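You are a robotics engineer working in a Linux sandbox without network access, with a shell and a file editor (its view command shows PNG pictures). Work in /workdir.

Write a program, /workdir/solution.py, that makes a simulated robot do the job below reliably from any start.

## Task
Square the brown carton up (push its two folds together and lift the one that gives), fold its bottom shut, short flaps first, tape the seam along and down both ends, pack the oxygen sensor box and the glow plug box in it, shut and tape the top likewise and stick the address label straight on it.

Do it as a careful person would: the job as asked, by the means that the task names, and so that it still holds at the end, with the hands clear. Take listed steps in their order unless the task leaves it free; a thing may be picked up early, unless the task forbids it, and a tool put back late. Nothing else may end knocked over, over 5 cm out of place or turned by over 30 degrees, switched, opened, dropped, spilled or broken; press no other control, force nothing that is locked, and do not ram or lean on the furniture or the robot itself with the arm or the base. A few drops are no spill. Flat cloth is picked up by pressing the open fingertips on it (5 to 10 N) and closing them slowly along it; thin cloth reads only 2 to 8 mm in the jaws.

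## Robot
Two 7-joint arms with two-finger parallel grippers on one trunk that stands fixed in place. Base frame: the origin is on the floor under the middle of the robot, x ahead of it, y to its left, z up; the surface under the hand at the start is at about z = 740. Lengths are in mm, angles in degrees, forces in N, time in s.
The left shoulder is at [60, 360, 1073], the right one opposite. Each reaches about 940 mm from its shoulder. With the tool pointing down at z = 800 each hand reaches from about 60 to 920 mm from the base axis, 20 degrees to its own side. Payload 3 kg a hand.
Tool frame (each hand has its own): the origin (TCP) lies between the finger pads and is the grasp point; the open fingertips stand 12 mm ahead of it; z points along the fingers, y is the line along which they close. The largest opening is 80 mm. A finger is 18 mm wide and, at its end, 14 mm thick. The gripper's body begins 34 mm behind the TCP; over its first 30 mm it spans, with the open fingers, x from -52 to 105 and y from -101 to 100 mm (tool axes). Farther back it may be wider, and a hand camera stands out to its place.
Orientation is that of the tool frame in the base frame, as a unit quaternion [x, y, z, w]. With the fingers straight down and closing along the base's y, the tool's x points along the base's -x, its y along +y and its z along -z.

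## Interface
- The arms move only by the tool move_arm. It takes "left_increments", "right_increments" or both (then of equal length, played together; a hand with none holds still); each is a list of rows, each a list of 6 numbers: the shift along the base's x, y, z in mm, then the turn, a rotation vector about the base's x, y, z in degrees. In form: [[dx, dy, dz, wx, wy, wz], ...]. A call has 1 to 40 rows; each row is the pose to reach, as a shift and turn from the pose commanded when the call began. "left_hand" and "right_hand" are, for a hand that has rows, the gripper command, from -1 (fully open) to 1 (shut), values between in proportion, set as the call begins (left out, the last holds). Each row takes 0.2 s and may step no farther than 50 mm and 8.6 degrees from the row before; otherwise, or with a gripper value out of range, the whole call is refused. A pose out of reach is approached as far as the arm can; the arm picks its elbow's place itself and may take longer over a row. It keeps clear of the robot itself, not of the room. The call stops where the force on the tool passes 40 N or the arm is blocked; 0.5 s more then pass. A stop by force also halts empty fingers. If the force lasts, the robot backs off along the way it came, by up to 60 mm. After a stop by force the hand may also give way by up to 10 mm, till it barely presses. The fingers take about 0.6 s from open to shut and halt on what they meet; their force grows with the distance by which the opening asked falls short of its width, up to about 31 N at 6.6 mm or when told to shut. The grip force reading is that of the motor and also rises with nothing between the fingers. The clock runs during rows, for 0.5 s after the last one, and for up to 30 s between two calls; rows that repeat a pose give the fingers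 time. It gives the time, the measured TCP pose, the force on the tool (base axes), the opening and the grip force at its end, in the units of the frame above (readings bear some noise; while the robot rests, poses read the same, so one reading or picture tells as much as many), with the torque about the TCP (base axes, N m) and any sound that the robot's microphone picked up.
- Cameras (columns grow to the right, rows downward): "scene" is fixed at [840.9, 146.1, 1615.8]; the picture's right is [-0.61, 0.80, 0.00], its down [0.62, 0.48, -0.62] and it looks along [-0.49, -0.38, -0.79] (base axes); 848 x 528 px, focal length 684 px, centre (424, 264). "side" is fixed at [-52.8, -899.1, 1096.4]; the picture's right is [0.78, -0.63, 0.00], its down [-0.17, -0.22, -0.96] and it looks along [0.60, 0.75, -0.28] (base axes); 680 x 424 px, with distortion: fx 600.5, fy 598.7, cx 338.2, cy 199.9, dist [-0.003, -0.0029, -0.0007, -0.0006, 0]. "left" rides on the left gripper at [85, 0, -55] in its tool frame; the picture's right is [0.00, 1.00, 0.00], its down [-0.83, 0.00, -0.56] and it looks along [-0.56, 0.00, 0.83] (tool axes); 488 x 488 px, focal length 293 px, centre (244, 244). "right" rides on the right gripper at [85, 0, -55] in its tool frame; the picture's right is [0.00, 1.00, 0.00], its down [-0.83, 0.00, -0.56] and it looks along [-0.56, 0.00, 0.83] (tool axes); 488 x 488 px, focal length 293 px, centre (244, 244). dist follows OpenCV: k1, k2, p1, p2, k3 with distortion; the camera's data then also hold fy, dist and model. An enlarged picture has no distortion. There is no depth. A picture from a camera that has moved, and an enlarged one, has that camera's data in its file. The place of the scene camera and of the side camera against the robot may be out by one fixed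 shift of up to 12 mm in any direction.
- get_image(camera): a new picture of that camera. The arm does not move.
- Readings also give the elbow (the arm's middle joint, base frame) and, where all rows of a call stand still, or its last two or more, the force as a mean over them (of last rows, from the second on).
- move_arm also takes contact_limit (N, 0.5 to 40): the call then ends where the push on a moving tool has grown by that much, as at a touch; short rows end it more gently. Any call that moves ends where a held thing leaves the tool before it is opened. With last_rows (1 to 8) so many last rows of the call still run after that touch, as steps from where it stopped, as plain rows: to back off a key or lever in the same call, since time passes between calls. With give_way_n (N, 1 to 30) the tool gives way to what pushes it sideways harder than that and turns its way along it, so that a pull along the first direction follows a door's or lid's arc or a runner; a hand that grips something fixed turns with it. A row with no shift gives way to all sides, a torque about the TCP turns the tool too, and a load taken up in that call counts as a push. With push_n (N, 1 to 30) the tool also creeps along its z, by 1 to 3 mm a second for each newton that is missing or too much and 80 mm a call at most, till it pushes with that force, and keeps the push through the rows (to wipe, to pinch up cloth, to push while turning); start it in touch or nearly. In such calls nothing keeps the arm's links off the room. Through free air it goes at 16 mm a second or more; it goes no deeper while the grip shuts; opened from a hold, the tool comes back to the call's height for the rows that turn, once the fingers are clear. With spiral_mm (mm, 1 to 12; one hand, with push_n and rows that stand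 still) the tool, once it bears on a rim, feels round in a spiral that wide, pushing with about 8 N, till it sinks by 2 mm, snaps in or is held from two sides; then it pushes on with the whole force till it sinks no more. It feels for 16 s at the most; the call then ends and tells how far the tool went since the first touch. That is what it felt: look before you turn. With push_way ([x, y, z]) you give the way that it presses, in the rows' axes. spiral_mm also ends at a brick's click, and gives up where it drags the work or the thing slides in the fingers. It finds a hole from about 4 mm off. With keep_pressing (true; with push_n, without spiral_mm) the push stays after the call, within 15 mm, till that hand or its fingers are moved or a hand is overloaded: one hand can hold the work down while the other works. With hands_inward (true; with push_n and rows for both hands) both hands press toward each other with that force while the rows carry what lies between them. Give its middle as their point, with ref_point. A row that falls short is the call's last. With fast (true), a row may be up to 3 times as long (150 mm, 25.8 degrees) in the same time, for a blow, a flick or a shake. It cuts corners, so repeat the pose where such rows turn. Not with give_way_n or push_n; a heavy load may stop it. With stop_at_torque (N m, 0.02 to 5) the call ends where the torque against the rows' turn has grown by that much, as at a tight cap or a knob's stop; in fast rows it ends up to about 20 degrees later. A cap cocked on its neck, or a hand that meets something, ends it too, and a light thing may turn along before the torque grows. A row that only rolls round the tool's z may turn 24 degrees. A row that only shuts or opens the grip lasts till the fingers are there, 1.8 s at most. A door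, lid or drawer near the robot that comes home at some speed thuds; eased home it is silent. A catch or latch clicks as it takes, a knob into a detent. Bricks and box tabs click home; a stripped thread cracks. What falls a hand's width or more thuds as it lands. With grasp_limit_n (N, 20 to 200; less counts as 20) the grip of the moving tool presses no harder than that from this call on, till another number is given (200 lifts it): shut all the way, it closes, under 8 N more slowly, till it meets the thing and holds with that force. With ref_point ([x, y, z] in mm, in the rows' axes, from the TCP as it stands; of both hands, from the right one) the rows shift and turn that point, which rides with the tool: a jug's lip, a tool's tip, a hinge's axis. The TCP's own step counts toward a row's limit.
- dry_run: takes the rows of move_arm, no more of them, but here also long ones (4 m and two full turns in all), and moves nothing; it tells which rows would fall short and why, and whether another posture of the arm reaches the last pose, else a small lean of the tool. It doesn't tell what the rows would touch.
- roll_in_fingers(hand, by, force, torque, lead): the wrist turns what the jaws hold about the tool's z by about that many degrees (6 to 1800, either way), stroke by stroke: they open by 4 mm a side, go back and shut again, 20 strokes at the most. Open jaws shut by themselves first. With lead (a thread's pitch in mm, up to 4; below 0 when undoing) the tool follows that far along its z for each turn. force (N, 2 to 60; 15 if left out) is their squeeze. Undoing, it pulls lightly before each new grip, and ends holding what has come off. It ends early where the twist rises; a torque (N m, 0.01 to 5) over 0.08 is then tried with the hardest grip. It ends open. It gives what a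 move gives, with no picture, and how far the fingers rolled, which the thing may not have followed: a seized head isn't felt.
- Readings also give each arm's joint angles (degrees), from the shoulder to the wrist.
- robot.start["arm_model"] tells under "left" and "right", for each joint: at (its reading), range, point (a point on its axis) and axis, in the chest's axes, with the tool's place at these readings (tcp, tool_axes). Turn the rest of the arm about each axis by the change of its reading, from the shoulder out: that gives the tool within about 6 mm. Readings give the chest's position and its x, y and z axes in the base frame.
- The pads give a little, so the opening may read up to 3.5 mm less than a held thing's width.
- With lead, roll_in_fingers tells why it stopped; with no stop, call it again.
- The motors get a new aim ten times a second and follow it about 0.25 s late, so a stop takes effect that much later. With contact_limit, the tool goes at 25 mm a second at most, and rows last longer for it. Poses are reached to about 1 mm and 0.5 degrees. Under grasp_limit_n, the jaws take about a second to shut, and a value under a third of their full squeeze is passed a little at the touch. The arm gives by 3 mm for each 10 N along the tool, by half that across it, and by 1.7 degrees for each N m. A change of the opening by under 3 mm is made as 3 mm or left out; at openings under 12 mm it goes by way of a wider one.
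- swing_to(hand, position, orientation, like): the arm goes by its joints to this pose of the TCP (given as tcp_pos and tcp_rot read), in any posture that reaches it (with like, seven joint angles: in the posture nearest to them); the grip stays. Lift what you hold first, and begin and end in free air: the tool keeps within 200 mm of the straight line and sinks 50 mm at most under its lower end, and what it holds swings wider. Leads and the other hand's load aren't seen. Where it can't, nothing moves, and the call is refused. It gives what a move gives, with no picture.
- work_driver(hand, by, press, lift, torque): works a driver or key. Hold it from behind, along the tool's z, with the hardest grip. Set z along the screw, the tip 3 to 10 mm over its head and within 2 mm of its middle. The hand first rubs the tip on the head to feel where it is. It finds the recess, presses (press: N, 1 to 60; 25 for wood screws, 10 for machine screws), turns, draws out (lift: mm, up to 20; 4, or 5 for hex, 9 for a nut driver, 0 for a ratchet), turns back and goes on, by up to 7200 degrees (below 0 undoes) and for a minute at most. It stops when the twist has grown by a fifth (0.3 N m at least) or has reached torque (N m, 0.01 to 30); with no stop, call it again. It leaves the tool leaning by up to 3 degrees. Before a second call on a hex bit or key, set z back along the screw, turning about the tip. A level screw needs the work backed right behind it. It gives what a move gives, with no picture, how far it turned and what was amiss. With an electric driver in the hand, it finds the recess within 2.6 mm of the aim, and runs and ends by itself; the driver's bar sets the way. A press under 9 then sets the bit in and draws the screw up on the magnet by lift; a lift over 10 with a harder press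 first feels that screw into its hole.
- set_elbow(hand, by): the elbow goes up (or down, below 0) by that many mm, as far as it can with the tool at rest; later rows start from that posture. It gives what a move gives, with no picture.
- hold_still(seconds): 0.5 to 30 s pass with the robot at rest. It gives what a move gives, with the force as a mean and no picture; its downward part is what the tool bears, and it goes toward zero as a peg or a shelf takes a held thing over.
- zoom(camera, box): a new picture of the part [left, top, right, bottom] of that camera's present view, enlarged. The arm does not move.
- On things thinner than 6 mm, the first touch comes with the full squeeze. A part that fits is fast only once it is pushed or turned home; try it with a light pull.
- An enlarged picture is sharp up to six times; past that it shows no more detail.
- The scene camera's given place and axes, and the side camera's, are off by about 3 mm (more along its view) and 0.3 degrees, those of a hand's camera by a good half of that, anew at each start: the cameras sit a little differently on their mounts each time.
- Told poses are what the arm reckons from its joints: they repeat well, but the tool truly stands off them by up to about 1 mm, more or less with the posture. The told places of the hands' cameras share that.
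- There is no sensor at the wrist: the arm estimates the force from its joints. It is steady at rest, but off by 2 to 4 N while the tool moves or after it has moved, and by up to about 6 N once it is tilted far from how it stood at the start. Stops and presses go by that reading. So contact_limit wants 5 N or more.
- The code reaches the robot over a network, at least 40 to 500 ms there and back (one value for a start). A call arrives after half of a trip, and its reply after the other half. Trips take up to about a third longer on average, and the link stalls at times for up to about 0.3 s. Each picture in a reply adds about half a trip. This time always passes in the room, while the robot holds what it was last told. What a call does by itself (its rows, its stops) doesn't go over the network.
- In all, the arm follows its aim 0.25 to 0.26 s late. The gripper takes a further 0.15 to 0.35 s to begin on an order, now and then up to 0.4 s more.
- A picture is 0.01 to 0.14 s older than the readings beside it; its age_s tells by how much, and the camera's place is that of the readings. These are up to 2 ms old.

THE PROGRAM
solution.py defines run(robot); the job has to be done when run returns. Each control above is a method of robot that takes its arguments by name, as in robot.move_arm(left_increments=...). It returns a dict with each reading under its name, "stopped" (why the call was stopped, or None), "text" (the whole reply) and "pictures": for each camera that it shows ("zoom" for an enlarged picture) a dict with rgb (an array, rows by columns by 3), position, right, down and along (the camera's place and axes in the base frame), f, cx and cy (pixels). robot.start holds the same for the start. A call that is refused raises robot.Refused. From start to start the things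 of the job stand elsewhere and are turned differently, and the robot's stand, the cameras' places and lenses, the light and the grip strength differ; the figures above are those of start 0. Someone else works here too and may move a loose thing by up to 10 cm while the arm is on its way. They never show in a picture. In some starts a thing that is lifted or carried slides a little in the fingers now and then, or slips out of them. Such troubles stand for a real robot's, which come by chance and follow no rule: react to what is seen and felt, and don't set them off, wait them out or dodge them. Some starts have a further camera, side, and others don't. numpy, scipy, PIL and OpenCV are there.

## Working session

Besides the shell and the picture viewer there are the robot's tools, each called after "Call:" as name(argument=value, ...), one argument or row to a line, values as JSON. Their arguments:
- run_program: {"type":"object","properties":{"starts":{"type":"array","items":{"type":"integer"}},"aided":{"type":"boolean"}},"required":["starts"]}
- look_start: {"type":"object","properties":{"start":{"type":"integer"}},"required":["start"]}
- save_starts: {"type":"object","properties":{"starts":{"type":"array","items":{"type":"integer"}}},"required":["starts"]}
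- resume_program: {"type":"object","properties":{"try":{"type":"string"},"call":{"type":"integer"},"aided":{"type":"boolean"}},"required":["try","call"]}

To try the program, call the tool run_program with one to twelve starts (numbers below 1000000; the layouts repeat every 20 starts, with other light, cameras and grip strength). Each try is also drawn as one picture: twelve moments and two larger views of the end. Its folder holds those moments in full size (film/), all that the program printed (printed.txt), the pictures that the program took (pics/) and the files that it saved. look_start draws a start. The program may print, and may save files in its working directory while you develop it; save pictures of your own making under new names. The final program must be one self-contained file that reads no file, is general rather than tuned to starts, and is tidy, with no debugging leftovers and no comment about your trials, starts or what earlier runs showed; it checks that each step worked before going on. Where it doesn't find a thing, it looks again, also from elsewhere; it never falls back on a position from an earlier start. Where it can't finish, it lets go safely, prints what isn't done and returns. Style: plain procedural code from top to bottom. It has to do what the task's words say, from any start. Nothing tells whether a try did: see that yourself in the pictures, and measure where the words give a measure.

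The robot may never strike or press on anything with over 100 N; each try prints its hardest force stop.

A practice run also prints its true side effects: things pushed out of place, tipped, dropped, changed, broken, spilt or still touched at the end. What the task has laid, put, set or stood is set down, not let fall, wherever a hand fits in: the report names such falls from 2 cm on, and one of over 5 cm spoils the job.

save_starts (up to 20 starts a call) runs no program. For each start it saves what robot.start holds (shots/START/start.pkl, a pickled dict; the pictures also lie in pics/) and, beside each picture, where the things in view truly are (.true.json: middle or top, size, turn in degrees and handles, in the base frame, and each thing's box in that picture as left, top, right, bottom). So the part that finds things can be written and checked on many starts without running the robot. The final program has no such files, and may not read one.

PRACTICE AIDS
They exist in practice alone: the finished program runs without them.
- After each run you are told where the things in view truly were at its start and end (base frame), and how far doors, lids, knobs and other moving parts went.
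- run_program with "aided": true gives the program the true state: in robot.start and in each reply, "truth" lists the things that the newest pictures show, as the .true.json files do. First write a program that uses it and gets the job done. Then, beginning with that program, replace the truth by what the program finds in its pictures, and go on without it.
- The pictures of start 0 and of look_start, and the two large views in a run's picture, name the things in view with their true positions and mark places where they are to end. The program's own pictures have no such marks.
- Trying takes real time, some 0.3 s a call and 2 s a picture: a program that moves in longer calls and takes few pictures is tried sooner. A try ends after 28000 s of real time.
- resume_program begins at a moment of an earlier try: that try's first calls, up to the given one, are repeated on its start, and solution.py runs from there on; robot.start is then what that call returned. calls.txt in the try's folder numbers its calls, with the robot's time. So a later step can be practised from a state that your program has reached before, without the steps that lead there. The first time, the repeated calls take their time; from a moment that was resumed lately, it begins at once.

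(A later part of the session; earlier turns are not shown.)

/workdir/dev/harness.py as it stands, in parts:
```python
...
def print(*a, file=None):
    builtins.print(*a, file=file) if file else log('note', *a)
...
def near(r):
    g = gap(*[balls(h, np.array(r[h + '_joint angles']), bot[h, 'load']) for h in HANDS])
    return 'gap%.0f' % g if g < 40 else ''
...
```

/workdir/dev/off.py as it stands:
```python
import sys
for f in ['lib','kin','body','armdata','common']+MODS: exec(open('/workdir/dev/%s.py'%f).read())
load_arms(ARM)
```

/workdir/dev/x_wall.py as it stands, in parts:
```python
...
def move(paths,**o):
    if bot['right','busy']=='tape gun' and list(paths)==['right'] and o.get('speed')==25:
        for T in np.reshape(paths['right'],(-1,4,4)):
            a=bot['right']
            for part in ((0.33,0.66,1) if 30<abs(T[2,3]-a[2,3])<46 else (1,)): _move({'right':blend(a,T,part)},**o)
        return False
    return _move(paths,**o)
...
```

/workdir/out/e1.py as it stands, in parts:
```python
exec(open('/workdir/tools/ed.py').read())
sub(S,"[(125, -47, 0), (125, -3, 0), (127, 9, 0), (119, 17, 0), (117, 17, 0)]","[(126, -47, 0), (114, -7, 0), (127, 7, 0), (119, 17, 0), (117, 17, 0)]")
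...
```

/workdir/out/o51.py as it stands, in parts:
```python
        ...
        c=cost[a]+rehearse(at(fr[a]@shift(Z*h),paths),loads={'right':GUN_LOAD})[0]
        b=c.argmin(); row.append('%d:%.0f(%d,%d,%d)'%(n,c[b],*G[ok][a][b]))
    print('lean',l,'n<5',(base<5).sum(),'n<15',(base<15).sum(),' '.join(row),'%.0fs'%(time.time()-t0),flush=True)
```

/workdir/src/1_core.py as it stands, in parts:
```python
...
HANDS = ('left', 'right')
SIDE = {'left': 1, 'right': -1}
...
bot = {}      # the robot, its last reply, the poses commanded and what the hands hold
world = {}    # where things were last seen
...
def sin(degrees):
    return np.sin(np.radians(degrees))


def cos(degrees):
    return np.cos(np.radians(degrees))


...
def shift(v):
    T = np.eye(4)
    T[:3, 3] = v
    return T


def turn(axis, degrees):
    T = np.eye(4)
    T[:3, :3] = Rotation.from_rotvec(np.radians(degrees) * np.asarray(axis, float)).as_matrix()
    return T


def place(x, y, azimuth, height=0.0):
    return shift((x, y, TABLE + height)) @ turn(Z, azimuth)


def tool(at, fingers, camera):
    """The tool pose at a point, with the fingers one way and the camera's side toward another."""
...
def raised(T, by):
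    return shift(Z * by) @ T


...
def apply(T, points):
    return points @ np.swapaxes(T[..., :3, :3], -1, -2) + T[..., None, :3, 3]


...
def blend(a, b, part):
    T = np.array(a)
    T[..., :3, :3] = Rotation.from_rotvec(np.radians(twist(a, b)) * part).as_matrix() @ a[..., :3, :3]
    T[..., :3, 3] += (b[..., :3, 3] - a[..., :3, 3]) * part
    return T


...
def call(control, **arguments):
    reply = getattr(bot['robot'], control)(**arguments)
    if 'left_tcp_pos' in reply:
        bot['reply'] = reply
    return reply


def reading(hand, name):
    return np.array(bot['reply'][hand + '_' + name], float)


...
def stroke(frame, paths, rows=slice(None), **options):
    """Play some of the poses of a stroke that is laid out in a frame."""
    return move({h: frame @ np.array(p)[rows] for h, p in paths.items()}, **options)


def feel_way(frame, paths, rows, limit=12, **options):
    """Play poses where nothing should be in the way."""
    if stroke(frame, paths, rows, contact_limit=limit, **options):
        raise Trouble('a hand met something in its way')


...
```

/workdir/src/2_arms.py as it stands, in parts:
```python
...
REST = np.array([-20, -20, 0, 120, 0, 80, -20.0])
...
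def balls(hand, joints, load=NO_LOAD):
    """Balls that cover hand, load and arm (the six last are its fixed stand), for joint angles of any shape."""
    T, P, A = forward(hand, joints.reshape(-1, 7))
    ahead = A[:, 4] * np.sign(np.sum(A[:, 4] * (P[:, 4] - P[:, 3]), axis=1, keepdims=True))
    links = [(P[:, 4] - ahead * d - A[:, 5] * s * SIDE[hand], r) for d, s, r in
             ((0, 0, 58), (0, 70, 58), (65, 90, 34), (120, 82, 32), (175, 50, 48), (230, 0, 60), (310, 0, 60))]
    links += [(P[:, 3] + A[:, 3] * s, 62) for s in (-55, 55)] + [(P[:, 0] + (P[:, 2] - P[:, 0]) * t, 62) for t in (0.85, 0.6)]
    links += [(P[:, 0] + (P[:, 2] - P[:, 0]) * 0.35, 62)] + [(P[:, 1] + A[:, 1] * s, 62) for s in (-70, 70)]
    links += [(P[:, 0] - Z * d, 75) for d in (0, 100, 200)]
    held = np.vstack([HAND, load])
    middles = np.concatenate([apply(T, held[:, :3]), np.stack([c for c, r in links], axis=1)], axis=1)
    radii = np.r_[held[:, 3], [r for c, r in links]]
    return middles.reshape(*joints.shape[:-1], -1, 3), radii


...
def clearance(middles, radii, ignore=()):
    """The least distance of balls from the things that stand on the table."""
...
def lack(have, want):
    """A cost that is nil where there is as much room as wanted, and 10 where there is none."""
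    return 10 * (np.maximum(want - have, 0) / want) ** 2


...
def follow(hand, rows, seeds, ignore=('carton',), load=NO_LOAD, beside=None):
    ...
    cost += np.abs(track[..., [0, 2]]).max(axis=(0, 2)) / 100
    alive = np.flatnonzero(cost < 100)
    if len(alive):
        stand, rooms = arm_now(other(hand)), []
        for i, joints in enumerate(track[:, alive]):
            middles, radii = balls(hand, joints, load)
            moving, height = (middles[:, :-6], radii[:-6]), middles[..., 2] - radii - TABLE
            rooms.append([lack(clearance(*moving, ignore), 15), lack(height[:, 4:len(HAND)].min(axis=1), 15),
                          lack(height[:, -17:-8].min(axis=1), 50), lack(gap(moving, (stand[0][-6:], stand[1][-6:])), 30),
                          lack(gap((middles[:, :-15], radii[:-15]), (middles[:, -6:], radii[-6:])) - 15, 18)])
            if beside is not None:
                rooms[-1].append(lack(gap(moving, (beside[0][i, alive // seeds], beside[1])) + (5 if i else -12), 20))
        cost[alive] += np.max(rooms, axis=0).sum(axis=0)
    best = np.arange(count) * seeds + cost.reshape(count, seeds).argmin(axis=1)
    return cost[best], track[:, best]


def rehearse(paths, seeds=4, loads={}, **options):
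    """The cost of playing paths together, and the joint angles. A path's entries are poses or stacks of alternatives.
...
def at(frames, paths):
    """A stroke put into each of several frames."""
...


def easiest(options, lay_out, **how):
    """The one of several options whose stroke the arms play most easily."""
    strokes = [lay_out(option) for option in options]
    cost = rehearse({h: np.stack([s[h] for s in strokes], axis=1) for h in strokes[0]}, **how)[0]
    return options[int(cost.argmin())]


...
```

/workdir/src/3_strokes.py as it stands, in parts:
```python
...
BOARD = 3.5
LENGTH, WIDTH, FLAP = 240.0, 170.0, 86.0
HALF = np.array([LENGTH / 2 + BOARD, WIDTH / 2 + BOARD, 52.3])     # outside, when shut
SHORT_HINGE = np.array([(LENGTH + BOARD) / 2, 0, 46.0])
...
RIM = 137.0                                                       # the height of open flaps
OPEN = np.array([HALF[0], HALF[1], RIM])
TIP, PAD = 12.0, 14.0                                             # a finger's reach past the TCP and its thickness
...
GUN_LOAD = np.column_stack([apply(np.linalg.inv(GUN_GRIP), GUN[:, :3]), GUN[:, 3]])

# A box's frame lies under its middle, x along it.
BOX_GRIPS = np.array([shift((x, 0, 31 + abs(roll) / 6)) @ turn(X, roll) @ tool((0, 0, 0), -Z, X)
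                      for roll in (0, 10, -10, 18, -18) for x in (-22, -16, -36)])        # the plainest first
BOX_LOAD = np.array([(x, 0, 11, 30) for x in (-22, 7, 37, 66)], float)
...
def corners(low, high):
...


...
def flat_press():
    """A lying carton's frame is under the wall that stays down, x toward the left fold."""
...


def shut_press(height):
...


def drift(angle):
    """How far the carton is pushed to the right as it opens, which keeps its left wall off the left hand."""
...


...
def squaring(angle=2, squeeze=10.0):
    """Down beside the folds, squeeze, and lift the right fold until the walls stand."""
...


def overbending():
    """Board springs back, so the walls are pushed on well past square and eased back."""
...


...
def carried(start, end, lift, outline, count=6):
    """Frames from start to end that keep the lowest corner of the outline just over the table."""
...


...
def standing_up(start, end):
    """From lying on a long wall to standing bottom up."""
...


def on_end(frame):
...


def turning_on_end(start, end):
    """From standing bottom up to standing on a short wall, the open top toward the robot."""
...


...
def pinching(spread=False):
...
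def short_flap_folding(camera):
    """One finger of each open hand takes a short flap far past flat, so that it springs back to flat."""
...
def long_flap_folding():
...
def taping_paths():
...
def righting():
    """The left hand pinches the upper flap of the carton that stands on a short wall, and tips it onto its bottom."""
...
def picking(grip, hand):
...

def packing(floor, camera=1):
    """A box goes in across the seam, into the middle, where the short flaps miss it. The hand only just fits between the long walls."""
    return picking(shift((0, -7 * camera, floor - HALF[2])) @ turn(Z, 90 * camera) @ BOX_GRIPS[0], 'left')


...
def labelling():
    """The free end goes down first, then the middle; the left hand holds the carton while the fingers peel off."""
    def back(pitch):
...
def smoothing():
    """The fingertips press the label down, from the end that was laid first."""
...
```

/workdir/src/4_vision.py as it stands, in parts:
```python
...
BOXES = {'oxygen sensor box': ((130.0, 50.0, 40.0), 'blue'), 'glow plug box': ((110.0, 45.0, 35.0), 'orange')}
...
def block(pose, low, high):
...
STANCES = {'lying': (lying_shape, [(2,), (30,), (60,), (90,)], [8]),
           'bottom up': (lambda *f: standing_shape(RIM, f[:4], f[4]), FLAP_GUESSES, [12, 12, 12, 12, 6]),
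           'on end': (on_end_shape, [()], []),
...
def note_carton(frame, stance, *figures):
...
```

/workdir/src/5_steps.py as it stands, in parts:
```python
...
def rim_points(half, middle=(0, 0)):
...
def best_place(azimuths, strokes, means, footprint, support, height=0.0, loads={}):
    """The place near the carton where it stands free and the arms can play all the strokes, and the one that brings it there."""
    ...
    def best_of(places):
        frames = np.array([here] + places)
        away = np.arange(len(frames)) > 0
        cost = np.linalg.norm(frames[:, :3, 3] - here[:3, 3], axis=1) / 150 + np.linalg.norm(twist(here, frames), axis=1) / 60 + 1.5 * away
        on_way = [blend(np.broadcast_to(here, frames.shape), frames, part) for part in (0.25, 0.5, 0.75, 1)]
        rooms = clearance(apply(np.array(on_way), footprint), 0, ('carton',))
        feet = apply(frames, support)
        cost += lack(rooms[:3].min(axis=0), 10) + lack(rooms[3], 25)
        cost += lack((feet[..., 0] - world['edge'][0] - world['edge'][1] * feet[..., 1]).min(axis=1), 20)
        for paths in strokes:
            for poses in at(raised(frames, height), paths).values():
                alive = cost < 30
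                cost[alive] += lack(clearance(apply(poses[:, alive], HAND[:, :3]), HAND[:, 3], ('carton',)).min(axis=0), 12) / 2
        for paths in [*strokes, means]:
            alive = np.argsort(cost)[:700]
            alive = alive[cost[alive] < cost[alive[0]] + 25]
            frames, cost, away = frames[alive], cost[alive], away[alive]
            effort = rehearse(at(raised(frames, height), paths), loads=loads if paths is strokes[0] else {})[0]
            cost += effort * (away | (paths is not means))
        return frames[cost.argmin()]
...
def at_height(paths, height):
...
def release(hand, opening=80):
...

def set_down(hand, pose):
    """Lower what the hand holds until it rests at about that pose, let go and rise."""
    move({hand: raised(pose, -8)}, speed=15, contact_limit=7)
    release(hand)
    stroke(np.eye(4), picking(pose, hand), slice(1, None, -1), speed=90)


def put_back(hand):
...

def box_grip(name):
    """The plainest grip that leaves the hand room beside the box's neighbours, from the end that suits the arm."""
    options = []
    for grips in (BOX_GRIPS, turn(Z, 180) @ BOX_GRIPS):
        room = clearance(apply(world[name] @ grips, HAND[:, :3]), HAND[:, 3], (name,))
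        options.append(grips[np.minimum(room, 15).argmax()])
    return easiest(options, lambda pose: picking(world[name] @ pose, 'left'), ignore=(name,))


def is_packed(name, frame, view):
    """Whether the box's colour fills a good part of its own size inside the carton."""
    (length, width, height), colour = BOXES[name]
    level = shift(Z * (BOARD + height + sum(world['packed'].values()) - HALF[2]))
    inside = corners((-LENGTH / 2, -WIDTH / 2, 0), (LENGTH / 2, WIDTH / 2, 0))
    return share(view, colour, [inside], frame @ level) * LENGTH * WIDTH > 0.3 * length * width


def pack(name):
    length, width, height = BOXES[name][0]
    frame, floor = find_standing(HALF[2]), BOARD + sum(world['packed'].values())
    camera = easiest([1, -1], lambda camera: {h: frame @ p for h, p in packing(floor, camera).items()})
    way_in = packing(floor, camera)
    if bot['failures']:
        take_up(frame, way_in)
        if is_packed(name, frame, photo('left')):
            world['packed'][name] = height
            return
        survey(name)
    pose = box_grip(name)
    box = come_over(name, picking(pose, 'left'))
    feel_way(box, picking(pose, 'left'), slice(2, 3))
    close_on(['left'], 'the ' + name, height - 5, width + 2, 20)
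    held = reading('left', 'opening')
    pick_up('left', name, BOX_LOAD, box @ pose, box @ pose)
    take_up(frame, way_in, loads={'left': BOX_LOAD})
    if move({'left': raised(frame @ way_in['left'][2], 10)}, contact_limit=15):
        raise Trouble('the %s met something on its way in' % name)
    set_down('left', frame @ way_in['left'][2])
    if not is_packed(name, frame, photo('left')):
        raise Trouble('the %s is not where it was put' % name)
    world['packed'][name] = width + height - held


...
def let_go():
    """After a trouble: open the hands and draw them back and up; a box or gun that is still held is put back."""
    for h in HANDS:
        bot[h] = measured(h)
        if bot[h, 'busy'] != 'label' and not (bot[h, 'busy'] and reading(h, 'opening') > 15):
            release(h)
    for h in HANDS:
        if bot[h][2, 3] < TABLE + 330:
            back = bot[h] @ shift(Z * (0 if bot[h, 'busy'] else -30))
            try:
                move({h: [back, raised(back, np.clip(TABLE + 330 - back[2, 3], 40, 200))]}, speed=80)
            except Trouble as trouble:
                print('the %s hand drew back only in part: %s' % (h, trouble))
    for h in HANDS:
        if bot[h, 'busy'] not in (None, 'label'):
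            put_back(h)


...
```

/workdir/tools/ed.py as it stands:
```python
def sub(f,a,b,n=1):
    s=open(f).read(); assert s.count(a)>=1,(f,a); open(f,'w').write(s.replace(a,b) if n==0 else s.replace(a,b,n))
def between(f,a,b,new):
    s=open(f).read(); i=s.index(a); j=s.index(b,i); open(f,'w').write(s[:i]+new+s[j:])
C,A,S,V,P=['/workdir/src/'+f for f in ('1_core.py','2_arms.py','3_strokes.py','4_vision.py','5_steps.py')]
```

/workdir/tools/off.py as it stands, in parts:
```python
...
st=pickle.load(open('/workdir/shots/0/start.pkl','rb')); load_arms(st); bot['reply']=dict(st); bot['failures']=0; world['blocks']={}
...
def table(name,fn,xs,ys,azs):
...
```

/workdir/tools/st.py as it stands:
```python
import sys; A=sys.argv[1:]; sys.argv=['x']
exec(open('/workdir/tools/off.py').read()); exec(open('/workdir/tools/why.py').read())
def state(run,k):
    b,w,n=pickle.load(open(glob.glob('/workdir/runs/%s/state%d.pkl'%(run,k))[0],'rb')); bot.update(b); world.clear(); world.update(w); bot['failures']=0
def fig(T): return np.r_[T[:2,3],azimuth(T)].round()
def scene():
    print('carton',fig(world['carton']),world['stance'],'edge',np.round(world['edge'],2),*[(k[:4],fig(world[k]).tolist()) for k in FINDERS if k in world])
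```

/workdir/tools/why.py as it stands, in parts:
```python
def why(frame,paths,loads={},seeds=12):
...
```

```bash
cd /workdir && for s in 10 12; do echo == $s; sed -n '/STEP 7/,$p' runs/104_start$s/log.txt | grep -v -e '  fit' -e hover | sed -E -e 's/\.( |\])/\1/g' -e 's/\[ */[/g' -e 's/  */ /g' -e 's/R\[[^]]*\] F\[[^]]*\] o[0-9.]+//' | awk '/STEP 8/{p=1} /rehearse n[0-9][0-9]/||/place/||p' | head -24 | cut -c1-210; done
```

```text
== 10
 rehearse n64 best 0.2
 rehearse n208 best 0.5
 rehearse n180 best 0.6
 rehearse n49 best 0.5
 rehearse n27 best 0.7
 rehearse n27 best 0.6
 rehearse n27 best 3.3
 place [440 -305 0] 5s
 rehearse n64 best 0.3
 rehearse n64 best 0.2
STEP 8 set it upright call 282 t 620.5
 rehearse n1 best 8.0
 #283 swing L[245 -251 1156] F[3 0 2] o80  gap29 
 #284 swing L[482 514 1206] F[-1 1 -1] o80  
 #285 swing L[246 -250 1155] F[2 0 2] o80  gap29 
 #286 swing L[483 514 1205] F[-1 1 -1] o80  
 #287 swing L[483 514 1205] F[-1 0 0] o80  
 #288 swing L[561 193 1165] F[2 1 0] o80  
 #289 swing L[480 -47 1162] F[3 1 0] o80  
note trouble: no way for the arm: it found no way there; nothing moved
 #290 move_ L[480 -47 1162] F[3 2 1] o80  
 #291 move_ L[480 -47 1162] F[3 2 1] o80  
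 rehearse n64 best 0.3
 rehearse n1 best 0.3
== 12
 rehearse n64 best 0.2
 rehearse n297 best 0.5
 rehearse n210 best 0.6
 rehearse n28 best 5.8
 rehearse n27 best 0.6
 rehearse n27 best 0.6
 rehearse n27 best 9.4
 place [420 -317 -5] 6s
 rehearse n64 best 0.3
 rehearse n64 best 0.2
STEP 8 set it upright call 364 t 868.3
 rehearse n1 best 1.1
 #365 swing L[232 -240 1155] F[0 2 2] o80  
 #366 swing L[232 -240 1155] F[-1 2 2] o80  gap38 
 #367 move_ L[232 -240 1155] F[-1 2 2] o80  gap37 
 #369 move_ L[232 -239 1141] F[-1 0 2] o50  ['left hand out of reach, approached as far as the arm can: row 2 (row 2: the arm would meet the other arm; short by 16.0 mm and 0.0 degrees)'] gap33 
note trouble: a pose was out of reach
 #370 move_ L[232 -239 1141] F[-1 0 2] o80  gap33 
 #371 move_ L[232 -239 1141] F[-1 0 2] o80  gap33 
 rehearse n64 best 0.3
 rehearse n1 best 0.3
 #372 swing L[330 -56 1246] F[-1 1 -1] o80  
 #373 swing L[330 -56 1246] F[-0 0 -0] o80  
 #374 move_ L[329 -57 1244] F[-0 1 0] o80  
```

```bash
cd /workdir && cat > out/o54.py <<'EOF'
exec(open('/workdir/tools/st.py').read())
state('104_start16',11); scene(); n='glow plug box'
for e in (0,180):
  for k in (0,3,6,9,12):
    print(e,k,end=' '); t=why(world[n],picking(turn(Z,e)@BOX_GRIPS[k],'left'),seeds=40)
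print(t['left'][:,0].round(), bot['left','arm']['range'])
EOF
python3 out/o54.py; sed -n '/STEP 10/,/STEP 11/p' runs/104_start4/log.txt | grep -v -e '  fit' -e hover -e rehearse | sed -E -e 's/\.( |\])/\1/g' -e 's/\[ */[/g' -e 's/  */ /g' -e 's/R\[[^]]*\] F\[[^]]*\] o[0-9.]+//' | cut -c1-250 | sed -n '5,44p'
```

```text
carton [ 500. -105.   51.] upright edge [180.   0.] ('tape', [388.0, -534.0, 13.0]) ('feed', [511.0, 139.0, -0.0]) ('leaf', [771.0, -199.0, -0.0]) ('oxyg', [357.0, 130.0, 3.0]) ('glow', [296.0, 242.0, 77.0])
0 0 cost 77.2
  left rows 5 joint4 0@2 jump 38 things -22@2 handz 65@4 armz 180@4 stand 292@4 own 34@3 other 
0 3 cost 27.9
  left rows 5 joint4 1@3 jump 21 things -6@4 handz 51@4 armz 193@4 stand 369@3 own 85@4 other 
0 6 cost 304.0
  left rows 5 joint2 0@1 jump 30 things -86@2 handz 51@4 armz 167@4 stand 263@4 own 26@3 other 
0 9 cost 23.9
  left rows 5 joint4 6@3 jump 18 things -7@4 handz 39@4 armz 200@4 stand 374@3 own 116@3 other 
0 12 cost 458.3
  left rows 5 joint2 0@0 jump 30 things -93@4 handz 39@4 armz 152@4 stand 277@2 own 26@2 other 
180 0 cost 164.4
  left rows 5 joint4 0@1 jump 50 things -103@4 handz 65@4 armz 180@4 stand 232@4 own 29@2 other 
180 3 cost 375.6
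  left rows 5 joint2 0@0 jump 30 things -6@4 handz 51@4 armz 164@4 stand 414@0 own -28@2 other 
180 6 cost 31.8
  left rows 5 joint4 0@3 jump 28 things -6@4 handz 51@4 armz 193@4 stand 398@3 own 67@3 other 
180 9 cost 188.9
  left rows 5 joint5 0@0 jump 19 things -7@4 handz 39@4 armz 183@4 stand 420@0 own 42@3 other 
180 12 cost 25.2
  left rows 5 joint4 5@3 jump 24 things -7@4 handz 40@4 armz 199@4 stand 403@2 own 88@4 other 
[[ -5. -40.  25. 161.  16.  76.  83.]
 [ -5. -34.  28. 165.  18.  66.  83.]
 [ -6. -24.  31. 168.  18.  53.  84.]
 [-10. -12.  35. 169.  15.  40.  86.]
 [-13.  10.  29. 167.  -9.  23. 103.]] [[-164.  -99. -164.    6. -164.  -33. -209.]
 [ 164.   99.  164.  174.  164.  179.  119.]]
 carton upright [504.1 -242.3 51.9] [3.3 -2 -12.3 -9.2 0 ] true front [432.0, -189.0, 792.0] yaw 52.0 tilt 90 mid [501 -241.5 792 ] btf=-12 ftf=-12 lbf=95 rbf=94
 #288 swing L[334 40 1001] F[1 -1 -2] o80  
 #289 move_ L[335 39 1000] F[1 -0 -1] o80  
 #290 move_ L[335 39 1000] F[2 -0 -1] o80  
 #291 move_ L[335 39 1000] F[2 -0 -1] o80  
 #293 move_ L[335 40 840] F[-0 1 -0] o80  
 #295 move_ L[335 40 770] F[1 0 -0] o80  
 #296 move_ L[335 40 771] F[1 0 -0] o49  
 #297 move_ L[335 40 771] F[1 1 1] o49  
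 #298 move_ L[335 40 957] F[-0 -0 -1] o33  ['heard: thud', 'stopped in row 10 (left hand): the held thing left the tool; the commanded pose is now the measured one'] 
note trouble: stopped in row 10 (left hand): the held thing left the tool; the commanded pose is now the measured one
 #299 move_ L[335 40 957] F[-0 -0 -1] o0  
 #300 move_ L[335 40 1071] F[1 1 -1] o0  
 #301 swing L[335 40 1001] F[2 -1 -0] o0  
 #302 move_ L[335 40 1001] F[2 -2 -0] o0  
 #303 move_ L[334 41 792] F[-0 0 -1] o0  ['stopped in row 12 (left hand): the force on the tool passed its limit at 56 N (the readings are from after the stop); the commanded pose is now the me'] 
note trouble: stopped in row 12 (left hand): the force on the tool passed its limit at 56 N (the readings are from after the stop); the commanded pose is now the measured one
 #304 move_ L[334 41 791] F[0 0 -1] o79  
 #305 move_ L[334 41 791] F[0 0 -1] o79  
 #306 move_ L[335 41 1021] F[0 1 -1] o79  
 #307 swing L[640 -1 1235] F[2 0 -2] o79  
 #308 swing L[640 -2 1235] F[1 -0 -1] o79  
 #309 move_ L[641 -2 1235] F[1 0 -1] o79  
 carton upright [498.6 -243.2 51.3] [-1.8 4.1 -9.8 -11.2 -1.8] true front [432.0, -189.0, 792.0] yaw 52.0 tilt 90 mid [501 -241.5 792 ] btf=-12 ftf=-12 lbf=95 rbf=94
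 #312 swing L[476 -225 1004] F[0 1 -0] o79  
 #313 swing L[476 -225 1004] F[0 0 -1] o79  
 #314 move_ L[476 -225 1005] F[1 0 -1] o79  
share blue 0.00
 #316 swing L[400 20 1220] F[0 0 -1] o79  
 #317 swing L[400 20 1220] F[0 -0 -1] o79  
 #318 move_ L[400 20 1220] F[1 -0 -1] o79  
 #321 swing L[540 20 1220] F[-0 0 -0] o79  
 #322 swing L[540 20 1220] F[-0 -0 -0] o79  
 #323 move_ L[540 20 1220] F[-0 -0 1] o79  
 edge (np.int64(184), np.float64(0.0))
 tape gun [388.9 -585.9 11.8] true [386.0, -586.0, 769.0] 11.0
 feeder [512.4 89.4 -1.1] true [511.0, 90.0, 777.0] -90.0
 leaflet [770.4 -249 -0.1] true [769.0, -250.0, 873.0] -90.0
 oxygen sensor box [313.7 37.7 -0.6] true [311.0, 38.0, 760.0] -1.0
 glow plug box [284.3 151 62.4] true [283.0, 150.0, 757.0] -118.0
```

```bash
cd /workdir && python3 - <<'EOF'
exec(open('/workdir/tools/ed.py').read())
sub(A,"[(P[:, 1] + A[:, 1] * s, 62) for s in (-70, 70)]","[(P[:, 1] + A[:, 1] * s, 62) for s in (-92, 92)]")
sub(A,"[(P[:, 0] - Z * d, 75) for d in (0, 100, 200)]","[(P[:, 0] - Z * d, r) for d, r in ((0, 62), (95, 64), (200, 75))]")
sub(A,"(stand[0][-6:], stand[1][-6:])), 30),","(stand[0][-6:], stand[1][-6:])) - 15, 35),")
sub(A,"(middles[:, -6:], radii[-6:])) - 15, 18)])","(middles[:, -6:], radii[-6:])) - 8, 18)])")
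sub(A,'''def easiest(options, lay_out, **how):
    """The one of several options whose stroke the arms play most easily."""''','''def easiest(options, lay_out, drawbacks=0, **how):
    """The one of several options whose stroke the arms play most easily."""''')
sub(A,"return options[int(cost.argmin())]","return options[int(np.argmin(cost + drawbacks))]")
between(S,"BOX_GRIPS = ","BOX_LOAD","")
sub(S,'''def packing(''','''def box_grip(end=0, x=-22, roll=0):
    return turn(Z, end) @ shift((x, 0, 31 + abs(roll) / 6)) @ turn(X, roll) @ tool((0, 0, 0), -Z, X)


def packing(''')
sub(S,"@ BOX_GRIPS[0], 'left')","@ box_grip(), 'left')")
sub(S,"# A box's frame lies under its middle, x along it.\n","# A box's frame lies under its middle, x along it.\nBOX_PLAY = 6.0                                                    # between its sides and the open fingers\n")
between(P,"def box_grip(name):","def is_packed",'''def best_grip(name):
    """The plainest grip that suits the arm and leaves the fingers room beside the box's neighbours."""
    options = list(itertools.product((0, 180), (-22, -16, -36), (0, 10, -10, 18, -18)))
    y = BOXES[name][0][1] / 2 + BOX_PLAY + PAD / 2
    fingers = np.array([(0, side * (y + out), z, r) for side in (1, -1) for out, z, r in ((0, 2, 10), (6, -20, 12))])
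    drawbacks = [abs(x + 22) / 10 + abs(roll) / 5 for end, x, roll in options]
    return box_grip(*easiest(options, lambda option: picking(world[name] @ box_grip(*option), 'left'), drawbacks,
                             ignore=(name,), loads={'left': fingers}))


''')
sub(P,"pose = box_grip(name)","pose = best_grip(name)")
sub(P,"feel_way(box, picking(pose, 'left'), slice(2, 3))","feel_way(box, picking(pose, 'left'), slice(2, 3), opening=width + 2 * BOX_PLAY)")
sub(P,'''def set_down(hand, pose):
    """Lower what the hand holds until it rests at about that pose, let go and rise."""
    move({hand: raised(pose, -8)}, speed=15, contact_limit=7)
    release(hand)
    stroke(np.eye(4), picking(pose, hand), slice(1, None, -1), speed=90)
''','''def set_down(hand, pose):
    """Lower what the hand holds until it rests at about that pose, let go and rise."""
    move({hand: raised(pose, -8)}, speed=15, contact_limit=7)
    release(hand, max(reading(hand, 'opening') + 2 * BOX_PLAY, 56))
    stroke(np.eye(4), picking(pose, hand), slice(1, 2), speed=60)
    stroke(np.eye(4), picking(pose, hand), slice(1), speed=90, opening=80)
''')
sub(P,"for part in (0.25, 0.5, 0.75, 1)]","for part in np.arange(1, 9) / 8]")
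sub(P,"lack(rooms[:3].min(axis=0), 10) + lack(rooms[3], 25)","lack(rooms[:-1].min(axis=0), 10) + lack(rooms[-1], 25)")
sub(P,'''is put back."""
    for h in HANDS:''','''is put back."""
    call('hold_still', seconds=1.5)
    for h in HANDS:''')
EOF
cat > out/chain.py <<'EOF'
exec(open('/workdir/tools/st.py').read())
def report(tag,f,strokes,h=0,loads={},foot=None):
    t='%s(%d,%d,%d)'%(tag,*fig(f))
    cs=[rehearse(at([raised(f,h)],p),seeds=20,loads=loads if i==0 else {})[0][0] for i,p in enumerate(strokes)]
    t+='/'.join('%.0f'%c for c in cs)
    if foot is not None:
        here=world['carton']; r=[clearance(apply(blend(here,f,k/16),foot)[None],0,('carton',))[0] for k in range(1,17)]
        if min(r)<12: t+=' ROOM%.0f,%.0f'%(min(r),r[-1])
    return t+' '
def source(n):
    for r in ('1[0-9][0-9]','097','096'):
        g=sorted(glob.glob('/workdir/runs/%s_start%d/state1.pkl'%(r,n)))
        if g: return g[-1].split('/')[-2]
for n in map(int,A):
    state(source(n),1)
    for h in HANDS: bot['reply'][h+'_joint angles']=REST; bot[h,'busy']=None
    I=np.eye(4); out='%d '%n; sq=shift(-X*drift(90)); R=rim_points(HALF)
    flat=rim_points(((LENGTH+WIDTH)/2,RIM),(-WIDTH/2,0)); s=[squaring(),overbending(),standing_up(sq,sq)]
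    f=best_place(np.arange(67.5,121,7.5),s,flat_press(),flat,rim_points((LENGTH/2,70))); out+=report('sq',f,s,foot=flat); note_carton(f@sq,'lying',90)
    s=[at_height(pinching(),RIM)]; f=best_place(np.arange(67.5,121,7.5),s,standing_up(I,I),R,R); out+=report('up',I,[standing_up(world['carton'],f)]).replace('(0,0,0)','(%d,%d,%d)'%tuple(fig(f))); note_carton(f,'bottom up',0,0,0,0,0)
    for h,st_ in ((RIM,'bottom up'),(HALF[2],'upright')):
        s=[short_flap_folding(1),pinching(True)]+([packing(BOARD)] if h<RIM else [])
        f=best_place(np.arange(40,76,5),s,pinching(),R,R,h); out+=report('sh',f,s,h,foot=R); note_carton(f,st_,90,90,-10,-10,0)
        if h<RIM:
            for b in BOXES:
                g=best_grip(b); out+='%s%.0f,%.0f:%.0f '%(b[0],g[0,3],np.degrees(np.arcsin(g[1,2])),rehearse(at([world[b]],picking(g,'left')),seeds=20,ignore=(b,))[0][0]); world['blocks'].pop(b)
        s=[taping_paths(),long_flap_folding()]; L={'right':GUN_LOAD}
        f=best_place(np.arange(11,44,4),s,pinching(),R,rim_points((90,50)),h,L); out+=report('TAPE',f,s,h,L,foot=R); note_carton(f,st_,90,90,90,90,0)
        if h==RIM:
            s=[turning_on_end(I,I),righting()]; foot=rim_points((155,HALF[1]),(18,0))
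            f=best_place(np.arange(-10,21,5),s,shut_press(RIM),foot,rim_points((60,60))); out+=report('END',f,s,foot=foot); note_carton(f@shift(X*50),'upright',0,0,0,0,0)
    s=[labelling(),smoothing()]; f=best_place(np.arange(30,76,5),s,shut_press(0),R,rim_points((90,50)),HALF[2]); out+=report('lab',f,s,HALF[2],foot=R)
    print(out,flush=True)
EOF
(python3 out/chain.py 12 5 16 2 7 4 8 > out/c1.txt 2>&1 &); (python3 out/chain.py 10 19 9 14 1 6 11 3 > out/c2.txt 2>&1 &) ; sleep 420; cat out/c1.txt out/c2.txt
```

```text
12 sq(400,-255,92)2/0/3 up(390,-305,66)1 sh(480,-255,50)1/0 TAPE(430,-230,33)22/0 END(390,-268,12)1/83 ROOM-12,45 sh(480,-280,57)0/1/0 o22,0:0 g-22,0:0 TAPE(480,-280,27)1/0 lab(500,-292,38)1/0 
5 sq(400,-205,105)1/0/3 up(350,-268,70)1 sh(490,-217,50)0/0 TAPE(510,-180,27)6/0 END(400,-130,-3)1/5 ROOM-11,25 sh(500,-243,52)0/2/0 o-36,0:0 g22,0:0 TAPE(490,-242,29)1/0 lab(500,-255,40)1/0 
16 sq(400,-105,107)1/0/3 up(390,-205,80)1 sh(390,-205,80)1/1 TAPE(500,-118,33)3/0 END(430,-130,7)0/1 ROOM-4,64 sh(500,-117,50)0/2/0 o16,0:3 g-22,18:1 TAPE(500,-117,37)1/0 lab(500,-118,47)1/0 
10 sq(420,-242,90)1/0/1 ROOM4,29 up(460,-180,80)1 sh(460,-180,80)0/0 TAPE(510,-192,25)7/0 ROOM10,42 END(460,-168,12)0/1 ROOM8,29 sh(520,-230,53)0/2/0 o22,0:0 g22,0:0 TAPE(520,-230,25)1/0 lab(520,-230,33)1/0 
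19 sq(490,-255,103)3/0/2 up(390,-280,70)1 sh(490,-243,50)0/0 TAPE(580,-168,21)2/0 END(550,-180,12)0/1 sh(530,-242,52)0/2/0 o22,0:0 g22,0:0 TAPE(520,-230,27)1/0 lab(520,-230,33)1/0 
9 sq(390,-155,110)17/0/4 up(410,-180,80)4 sh(410,-180,80)0/0 TAPE(580,-180,19)2/0 END(550,-218,5)0/0 ROOM5,52 sh(560,-205,53)0/2/0 o22,0:0 g-22,0:0 TAPE(550,-193,25)1/0 lab(550,-193,35)1/0 
```

```bash
cd /workdir && cat out/c1.txt out/c2.txt | tail -n +4 | grep -v -e '^10 ' -e '^19 ' -e '^9 '; cat > out/o55.py <<'EOF'
exec(open('/workdir/tools/st.py').read())
world['blocks']={'trunk': [block(np.eye(4), (-400, -130, 0), (-60, 130, 1700))]}
def righting(lean=25,cam=1,off=30,hand='left'):
    s=SIDE[hand]
    start, end = on_end(np.eye(4)), shift((50, 0, HALF[2])) @ turn(Y, 180)
    grip = tool((-SHORT_HINGE[0], off*s, -128), Z * cos(lean) - Y *s* sin(lean), Y*cam*s)
    off = [grip @ shift((0, 0, -back)) for back in (40, 70)]
    tipping = [T @ grip for T in carried(start, end, 0, corners(-OPEN, HALF), 10)[:-1]]
    return {hand: [raised(start @ off[1], 170), start @ off[1], start @ off[0]] + tipping + [end @ off[0], raised(end @ off[1], 70)]}
xs,ys,azs=range(400,561,40),list(range(-350,-99,50)),[-20,-10,0,10]
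table('roll',lambda C: rehearse(at([place(*c) for c in C],turning_on_end(np.eye(4),np.eye(4))))[0],xs,ys,azs)
for v in ((25,1,30,'left'),(40,1,30,'left'),(40,-1,10,'left'),(40,1,30,'right')):
    table(str(v),lambda C: rehearse(at([place(*c) for c in C],righting(*v)))[0],xs,ys,azs)
EOF
python3 out/o55.py
```

```text
2 sq(340,-230,103)11/1/4 up(390,-317,66)5 sh(450,-317,63)1/1 TAPE(420,-218,35)23/0 END(480,-230,-3)0/1 ROOM-12,23 sh(440,-305,65)0/1/0 ROOM5,76 o-22,0:0 g22,0:0 TAPE(440,-280,31)1/0 lab(470,-280,50)1/0 
7 sq(410,-255,103)1/0/3 up(340,-305,66)1 sh(490,-243,50)0/0 TAPE(520,-218,21)11/0 END(380,-193,-8)2/3 ROOM-17,44 sh(500,-255,52)0/2/0 o22,0:0 g22,0:0 TAPE(500,-255,27)1/0 lab(500,-255,40)1/0 
4 sq(450,-155,105)3/0/3 up(390,-242,75)1 sh(480,-167,55)0/1 TAPE(510,-130,31)3/0 END(400,-118,-3)1/6 ROOM-12,39 sh(500,-155,52)0/2/0 o22,0:0 g-22,10:0 TAPE(500,-155,35)1/0 lab(500,-155,43)1/0 
14 sq(610,-205,77)0/0/0 up(620,-168,80)0 sh(620,-167,75)0/5 TAPE(600,-205,15)2/0 END(600,-192,13)0/0 sh(620,-155,72)0/2/0 ROOM1,17 o36,0:1 g22,0:0 TAPE(610,-143,17)1/0 lab(610,-143,17)1/0 
1 sq(480,-230,88)1/0/1 up(460,-268,70)1 sh(460,-268,70)0/2 TAPE(550,-168,23)2/0 END(550,-167,13)0/1 sh(560,-205,53)0/2/0 o22,0:0 g22,0:0 TAPE(560,-192,23)1/0 lab(560,-193,33)1/0 
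6 sq(360,-143,100)2/0/1 up(380,-230,75)1 sh(480,-167,55)0/1 TAPE(510,-92,33)2/0 END(440,-105,22)1/1 ROOM-3,26 sh(510,-105,43)1/2/0 o-36,-10:0 g-16,0:2 TAPE(510,-93,37)1/0 lab(510,-105,47)1/0 
## roll 1.5s cols y [-350, -300, -250, -200, -150, -100] az [-20, -10, 0, 10]
400   0  0  4 84 62  # |   0  0  0  1  6 80 |   0  0  0  0  0  0 |   1  0  0  0  0  1
440   0  0  1  7 38 37 |   0  0  0  0  0  2 |   0  0  0  0  0  0 |   0  0  0  0  0  0
480   0  0  0  1  4  7 |   0  0  0  0  0  0 |   0  0  0  0  0  0 |   0  0  0  0  0  0
520   0  0  0  0  0  0 |   0  0  0  0  0  0 |   0  0  0  0  0  0 |   0  0  0  0  0  0
560   0  0  0  0  0  0 |   0  0  0  0  0  0 |   0  0  0  0  0  0 |   0  0  0  0  0  0
## (25, 1, 30, 'left') 0.2s cols y [-350, -300, -250, -200, -150, -100] az [-20, -10, 0, 10]
400   #  # 10 27  #  # |   # 10  0  2  5 96 |   # 53 20  8  9 15 |   #  # 69 66 54 59
440   #  #  #  #  #  # |   #  #  0  3  7 47 |   # 30  2  0  0  4 |   #  # 40  4  0  1
480   #  #  #  #  #  # |   #  #  5  6 13  # |   # 20  0  0  1  4 |   # 96 31  1  0  0
520   #  #  #  #  #  # |   #  #  # 28 25  # |   #  #  3  0  1  5 |   # 83 23  1  0  0
560   #  #  #  #  #  # |   #  #  #  #  #  # |   #  #  #  5  3  8 |   #  # 17  0  0  0
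## (40, 1, 30, 'left') 0.2s cols y [-350, -300, -250, -200, -150, -100] az [-20, -10, 0, 10]
400   #  #  #  #  #  # |  16 34  #  # 51  # |  42 16  6  #  #  # |   # 53 19  2  6  #
440   #  #  #  #  #  # |   #  #  #  #  #  # |  21  4 17  #  #  # |  85 34  4  4  #  #
480   #  #  #  #  #  # |   #  #  #  #  #  # |   #  3 28  #  #  # |  67 16  0  3 27  #
520   #  #  #  #  #  # |   #  #  #  #  #  # |   #  # 11  #  #  # |  45  7  0  4  #  #
560   #  #  #  #  #  # |   #  #  #  #  #  # |   #  #  #  #  #  # |   #  2  0  5 22  #
## (40, -1, 10, 'left') 0.2s cols y [-350, -300, -250, -200, -150, -100] az [-20, -10, 0, 10]
400   #  #  #  #  #  # |   #  #  #  #  #  # |  71  # 70  #  #  # |   # 71 87 60  #  #
440   #  #  #  #  #  # |   #  #  #  #  #  # |   # 59  #  #  #  # |   # 53 49 43  #  #
480   #  #  #  #  #  # |   #  #  #  #  #  # |   #  #  #  #  #  # |   # 42 22 34  #  #
520   #  #  #  #  # 11 |   #  #  #  #  #  # |   #  #  #  #  #  # |   # 35 12 22  #  #
560   #  #  #  #  # 88 |   #  #  #  #  #  # |   #  #  #  #  #  # |   #  #  # 18  #  #
## (40, 1, 30, 'right') 0.2s cols y [-350, -300, -250, -200, -150, -100] az [-20, -10, 0, 10]
400   #  #  #  #  #  # |   #  #  #  #  #  # |   #  #  #  #  #  # |   #  #  #  #  #  #
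440   #  #  #  #  #  # |   #  #  #  #  #  # |   #  #  #  #  #  # |   #  #  #  #  #  #
480   #  #  #  #  #  # |   #  #  #  #  #  # |   #  #  #  #  #  # |   #  #  #  #  #  #
520   #  #  #  #  #  # |   #  #  #  #  #  # |   #  #  #  #  #  # |  18  #  # 57  #  #
560   #  #  #  #  #  # |   #  #  #  #  #  # |   # 22  #  #  #  # |   7  #  #  #  #  #
```

```bash
cd /workdir && cat > out/o56.py <<'EOF'
exec(open('/workdir/tools/st.py').read())
world['blocks']={'trunk': [block(np.eye(4), (-400, -130, 0), (-60, 130, 1700))]}
xs,ys,azs=range(360,521,20),list(range(-290,-129,40)),[30,36,42,48,54,60]
L={'right':GUN_LOAD}
table('right only',lambda C: rehearse(at([place(*c,RIM) for c in C],{'right':taping_paths()['right']}),loads=L,seeds=6)[0],xs,ys,azs)
table('both',lambda C: rehearse(at([place(*c,RIM) for c in C],taping_paths()),loads=L,seeds=6)[0],xs,ys,azs)
for c in ((430,-230,33),(420,-210,48),(440,-210,42),(400,-210,54),(460,-210,42)):
    print(c,end=' '); t=why(place(*c,RIM),taping_paths(),L); print('   ',t['right'][[0,3,8,36,39],0].round().astype(int).tolist())
EOF
python3 out/o56.py
```

```text
## right only 1.0s cols y [-290, -250, -210, -170, -130] az [30, 36, 42, 48, 54, 60]
360  71  #  #  #  # |   5 70  #  #  # |   0  3 46 64  # |   0  0  0 13 38 |   0  0  0  0  0 |   0  0  0  0  0
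380  33 98  #  #  # |   0 24 54  #  # |   0  0  8 30  # |   0  0  0  0 11 |   0  0  0  0  0 |   0  0  0  0  0
400   7 37  #  #  # |   0  2 21  #  # |   0  0  0  9 57 |   0  0  0  0  0 |   0  0  0  0  0 |   0  0  0  0  0
420   0 12 88  #  # |   0  0  5 56  # |   0  0  0  0 20 |   0  0  0  0  0 |   0  0  0  0  0 |   0  0  0  0  0
440   0  2 50  #  # |   0  0  0 22 45 |   0  0  0  0  1 |   0  0  0  0  0 |   0  0  0  0  0 |   0  0  0  0  0
460   0  0 20 49  # |   0  0  0  2 10 |   0  0  0  0  0 |   0  0  0  0  0 |   0  0  0  0  0 |   0  0  0  0  0
480   0  0  2 13 17 |   0  0  0  0  0 |   0  0  0  0  0 |   0  0  0  0  0 |   0  0  0  0  0 |   0  0  0  0  0
500   0  0  0  0  4 |   0  0  0  0  0 |   0  0  0  0  0 |   0  0  0  0  0 |   0  0  0  0  0 |   0  0  0  0 43
520   0  0  0  0  0 |   0  0  0  0  0 |   0  0  0  0  0 |   0  0  0  0 77 |   0  0  0 35  # |   0  0 36  #  #
## both 6.1s cols y [-290, -250, -210, -170, -130] az [30, 36, 42, 48, 54, 60]
360   #  #  #  #  # |   #  #  #  #  # |   #  #  # 83  # |   #  # 91 58 53 |   #  #  # 80 45 |   #  #  #  # 83
380   #  #  #  #  # |   # 80 72  #  # |   # 85 51 44  # |   #  # 73 42 27 |   #  #  # 82 53 |   #  #  #  # 93
400  49 54  #  #  # |  86 42 35  #  # |   # 78 41 24 60 |   #  # 82 46 22 |   #  #  # 94 64 |   #  #  #  #  #
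420  46 27 90  #  # |  98 41 22 59  # |   # 87 49 23 26 |   #  #  # 59 33 |   #  #  #  # 85 |   #  #  #  #  #
440  63 22 54  #  # |   # 51 24 28 45 |   #  # 63 33 13 |   #  #  # 81 49 |   #  #  #  #  # |   #  #  #  #  #
460  93 27 26 50  # |   # 74 34 13 11 |   #  # 84 47 19 |   #  #  #  # 69 |   #  #  #  #  # |   #  #  #  #  #
480   # 41 13 13 42 |   #  # 47 17  2 |   #  #  # 64 29 |   #  #  #  # 94 |   #  #  #  #  # |   #  #  #  #  #
500   # 68 15  3  9 |   #  # 64 25  5 |   #  #  # 85 42 |   #  #  #  #  # |   #  #  #  #  # |   #  #  #  #  #
520   #  # 26  3  2 |   #  #  # 36  9 |   #  #  #  # 63 |   #  #  #  #  # |   #  #  #  #  # |   #  #  #  #  #
(430, -230, 33) cost 22.1
  right rows 45 joint4 12@39 jump 20 things 87@44 handz 139@38 armz 278@38 stand 485@44 own 15@36 other 13@0
  left rows 45 joint7 10@3 jump 20 things 95@19 handz 229@3 armz 344@31 stand 49@16 own 248@23 other 13@0
    [[-14, 21, 22, 92, 57, 105, 62], [-14, 21, 22, 92, 57, 105, 62], [-16, 19, 21, 103, 55, 102, 53], [-36, -20, -17, 161, 21, 116, -47], [-32, -13, -16, 162, 25, 109, -48]]
(420, -210, 48) cost 97.5
  right rows 45 joint4 25@39 jump 20 things 127@44 handz 139@38 armz 279@38 stand 473@12 own 87@36 other -8@0
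  left rows 45 joint7 1@3 jump 18 things 90@19 handz 229@3 armz 344@3 stand 19@20 own 261@27 other -8@0
    [[-7, 24, 23, 87, 53, 111, 61], [-7, 24, 23, 87, 53, 111, 61], [-8, 22, 21, 98, 50, 108, 52], [-32, -6, -10, 148, 17, 119, -53], [-29, -1, -9, 149, 20, 113, -53]]
(440, -210, 42) cost 62.3
  right rows 45 joint4 21@39 jump 20 things 115@44 handz 139@38 armz 278@38 stand 498@20 own 65@38 other -3@0
  left rows 45 joint7 9@3 jump 18 things 103@18 handz 229@3 armz 344@31 stand 52@16 own 276@24 other -3@0
    [[-9, 26, 23, 84, 54, 108, 63], [-9, 26, 23, 84, 54, 108, 63], [-10, 24, 22, 96, 51, 105, 54], [-34, -10, -9, 152, 22, 117, -50], [-31, -5, -9, 153, 25, 111, -51]]
(400, -210, 54) cost 153.5
  right rows 45 joint4 29@39 jump 19 things 139@44 handz 139@38 armz 279@38 stand 439@4 own 103@36 other -15@0
  left rows 45 joint7 0@0 jump 17 things 77@16 handz 229@3 armz 344@3 stand -12@20 own 260@27 other -15@0
    [[-4, 22, 22, 90, 51, 114, 58], [-4, 22, 22, 90, 51, 114, 58], [-5, 20, 21, 100, 48, 111, 49], [-30, -3, -10, 144, 13, 121, -56], [-27, 1, -10, 145, 15, 115, -56]]
(460, -210, 42) cost 84.4
  right rows 45 joint4 24@39 jump 20 things 122@44 handz 139@38 armz 278@38 stand 506@44 own 78@38 other -9@0
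  left rows 45 joint7 8@3 jump 18 things 106@21 handz 229@3 armz 344@31 stand 68@21 own 267@24 other -9@0
    [[-9, 31, 24, 78, 53, 109, 65], [-9, 31, 24, 78, 53, 109, 65], [-10, 28, 22, 90, 51, 106, 56], [-36, -8, -6, 150, 24, 117, -50], [-33, -2, -5, 150, 27, 112, -50]]
```

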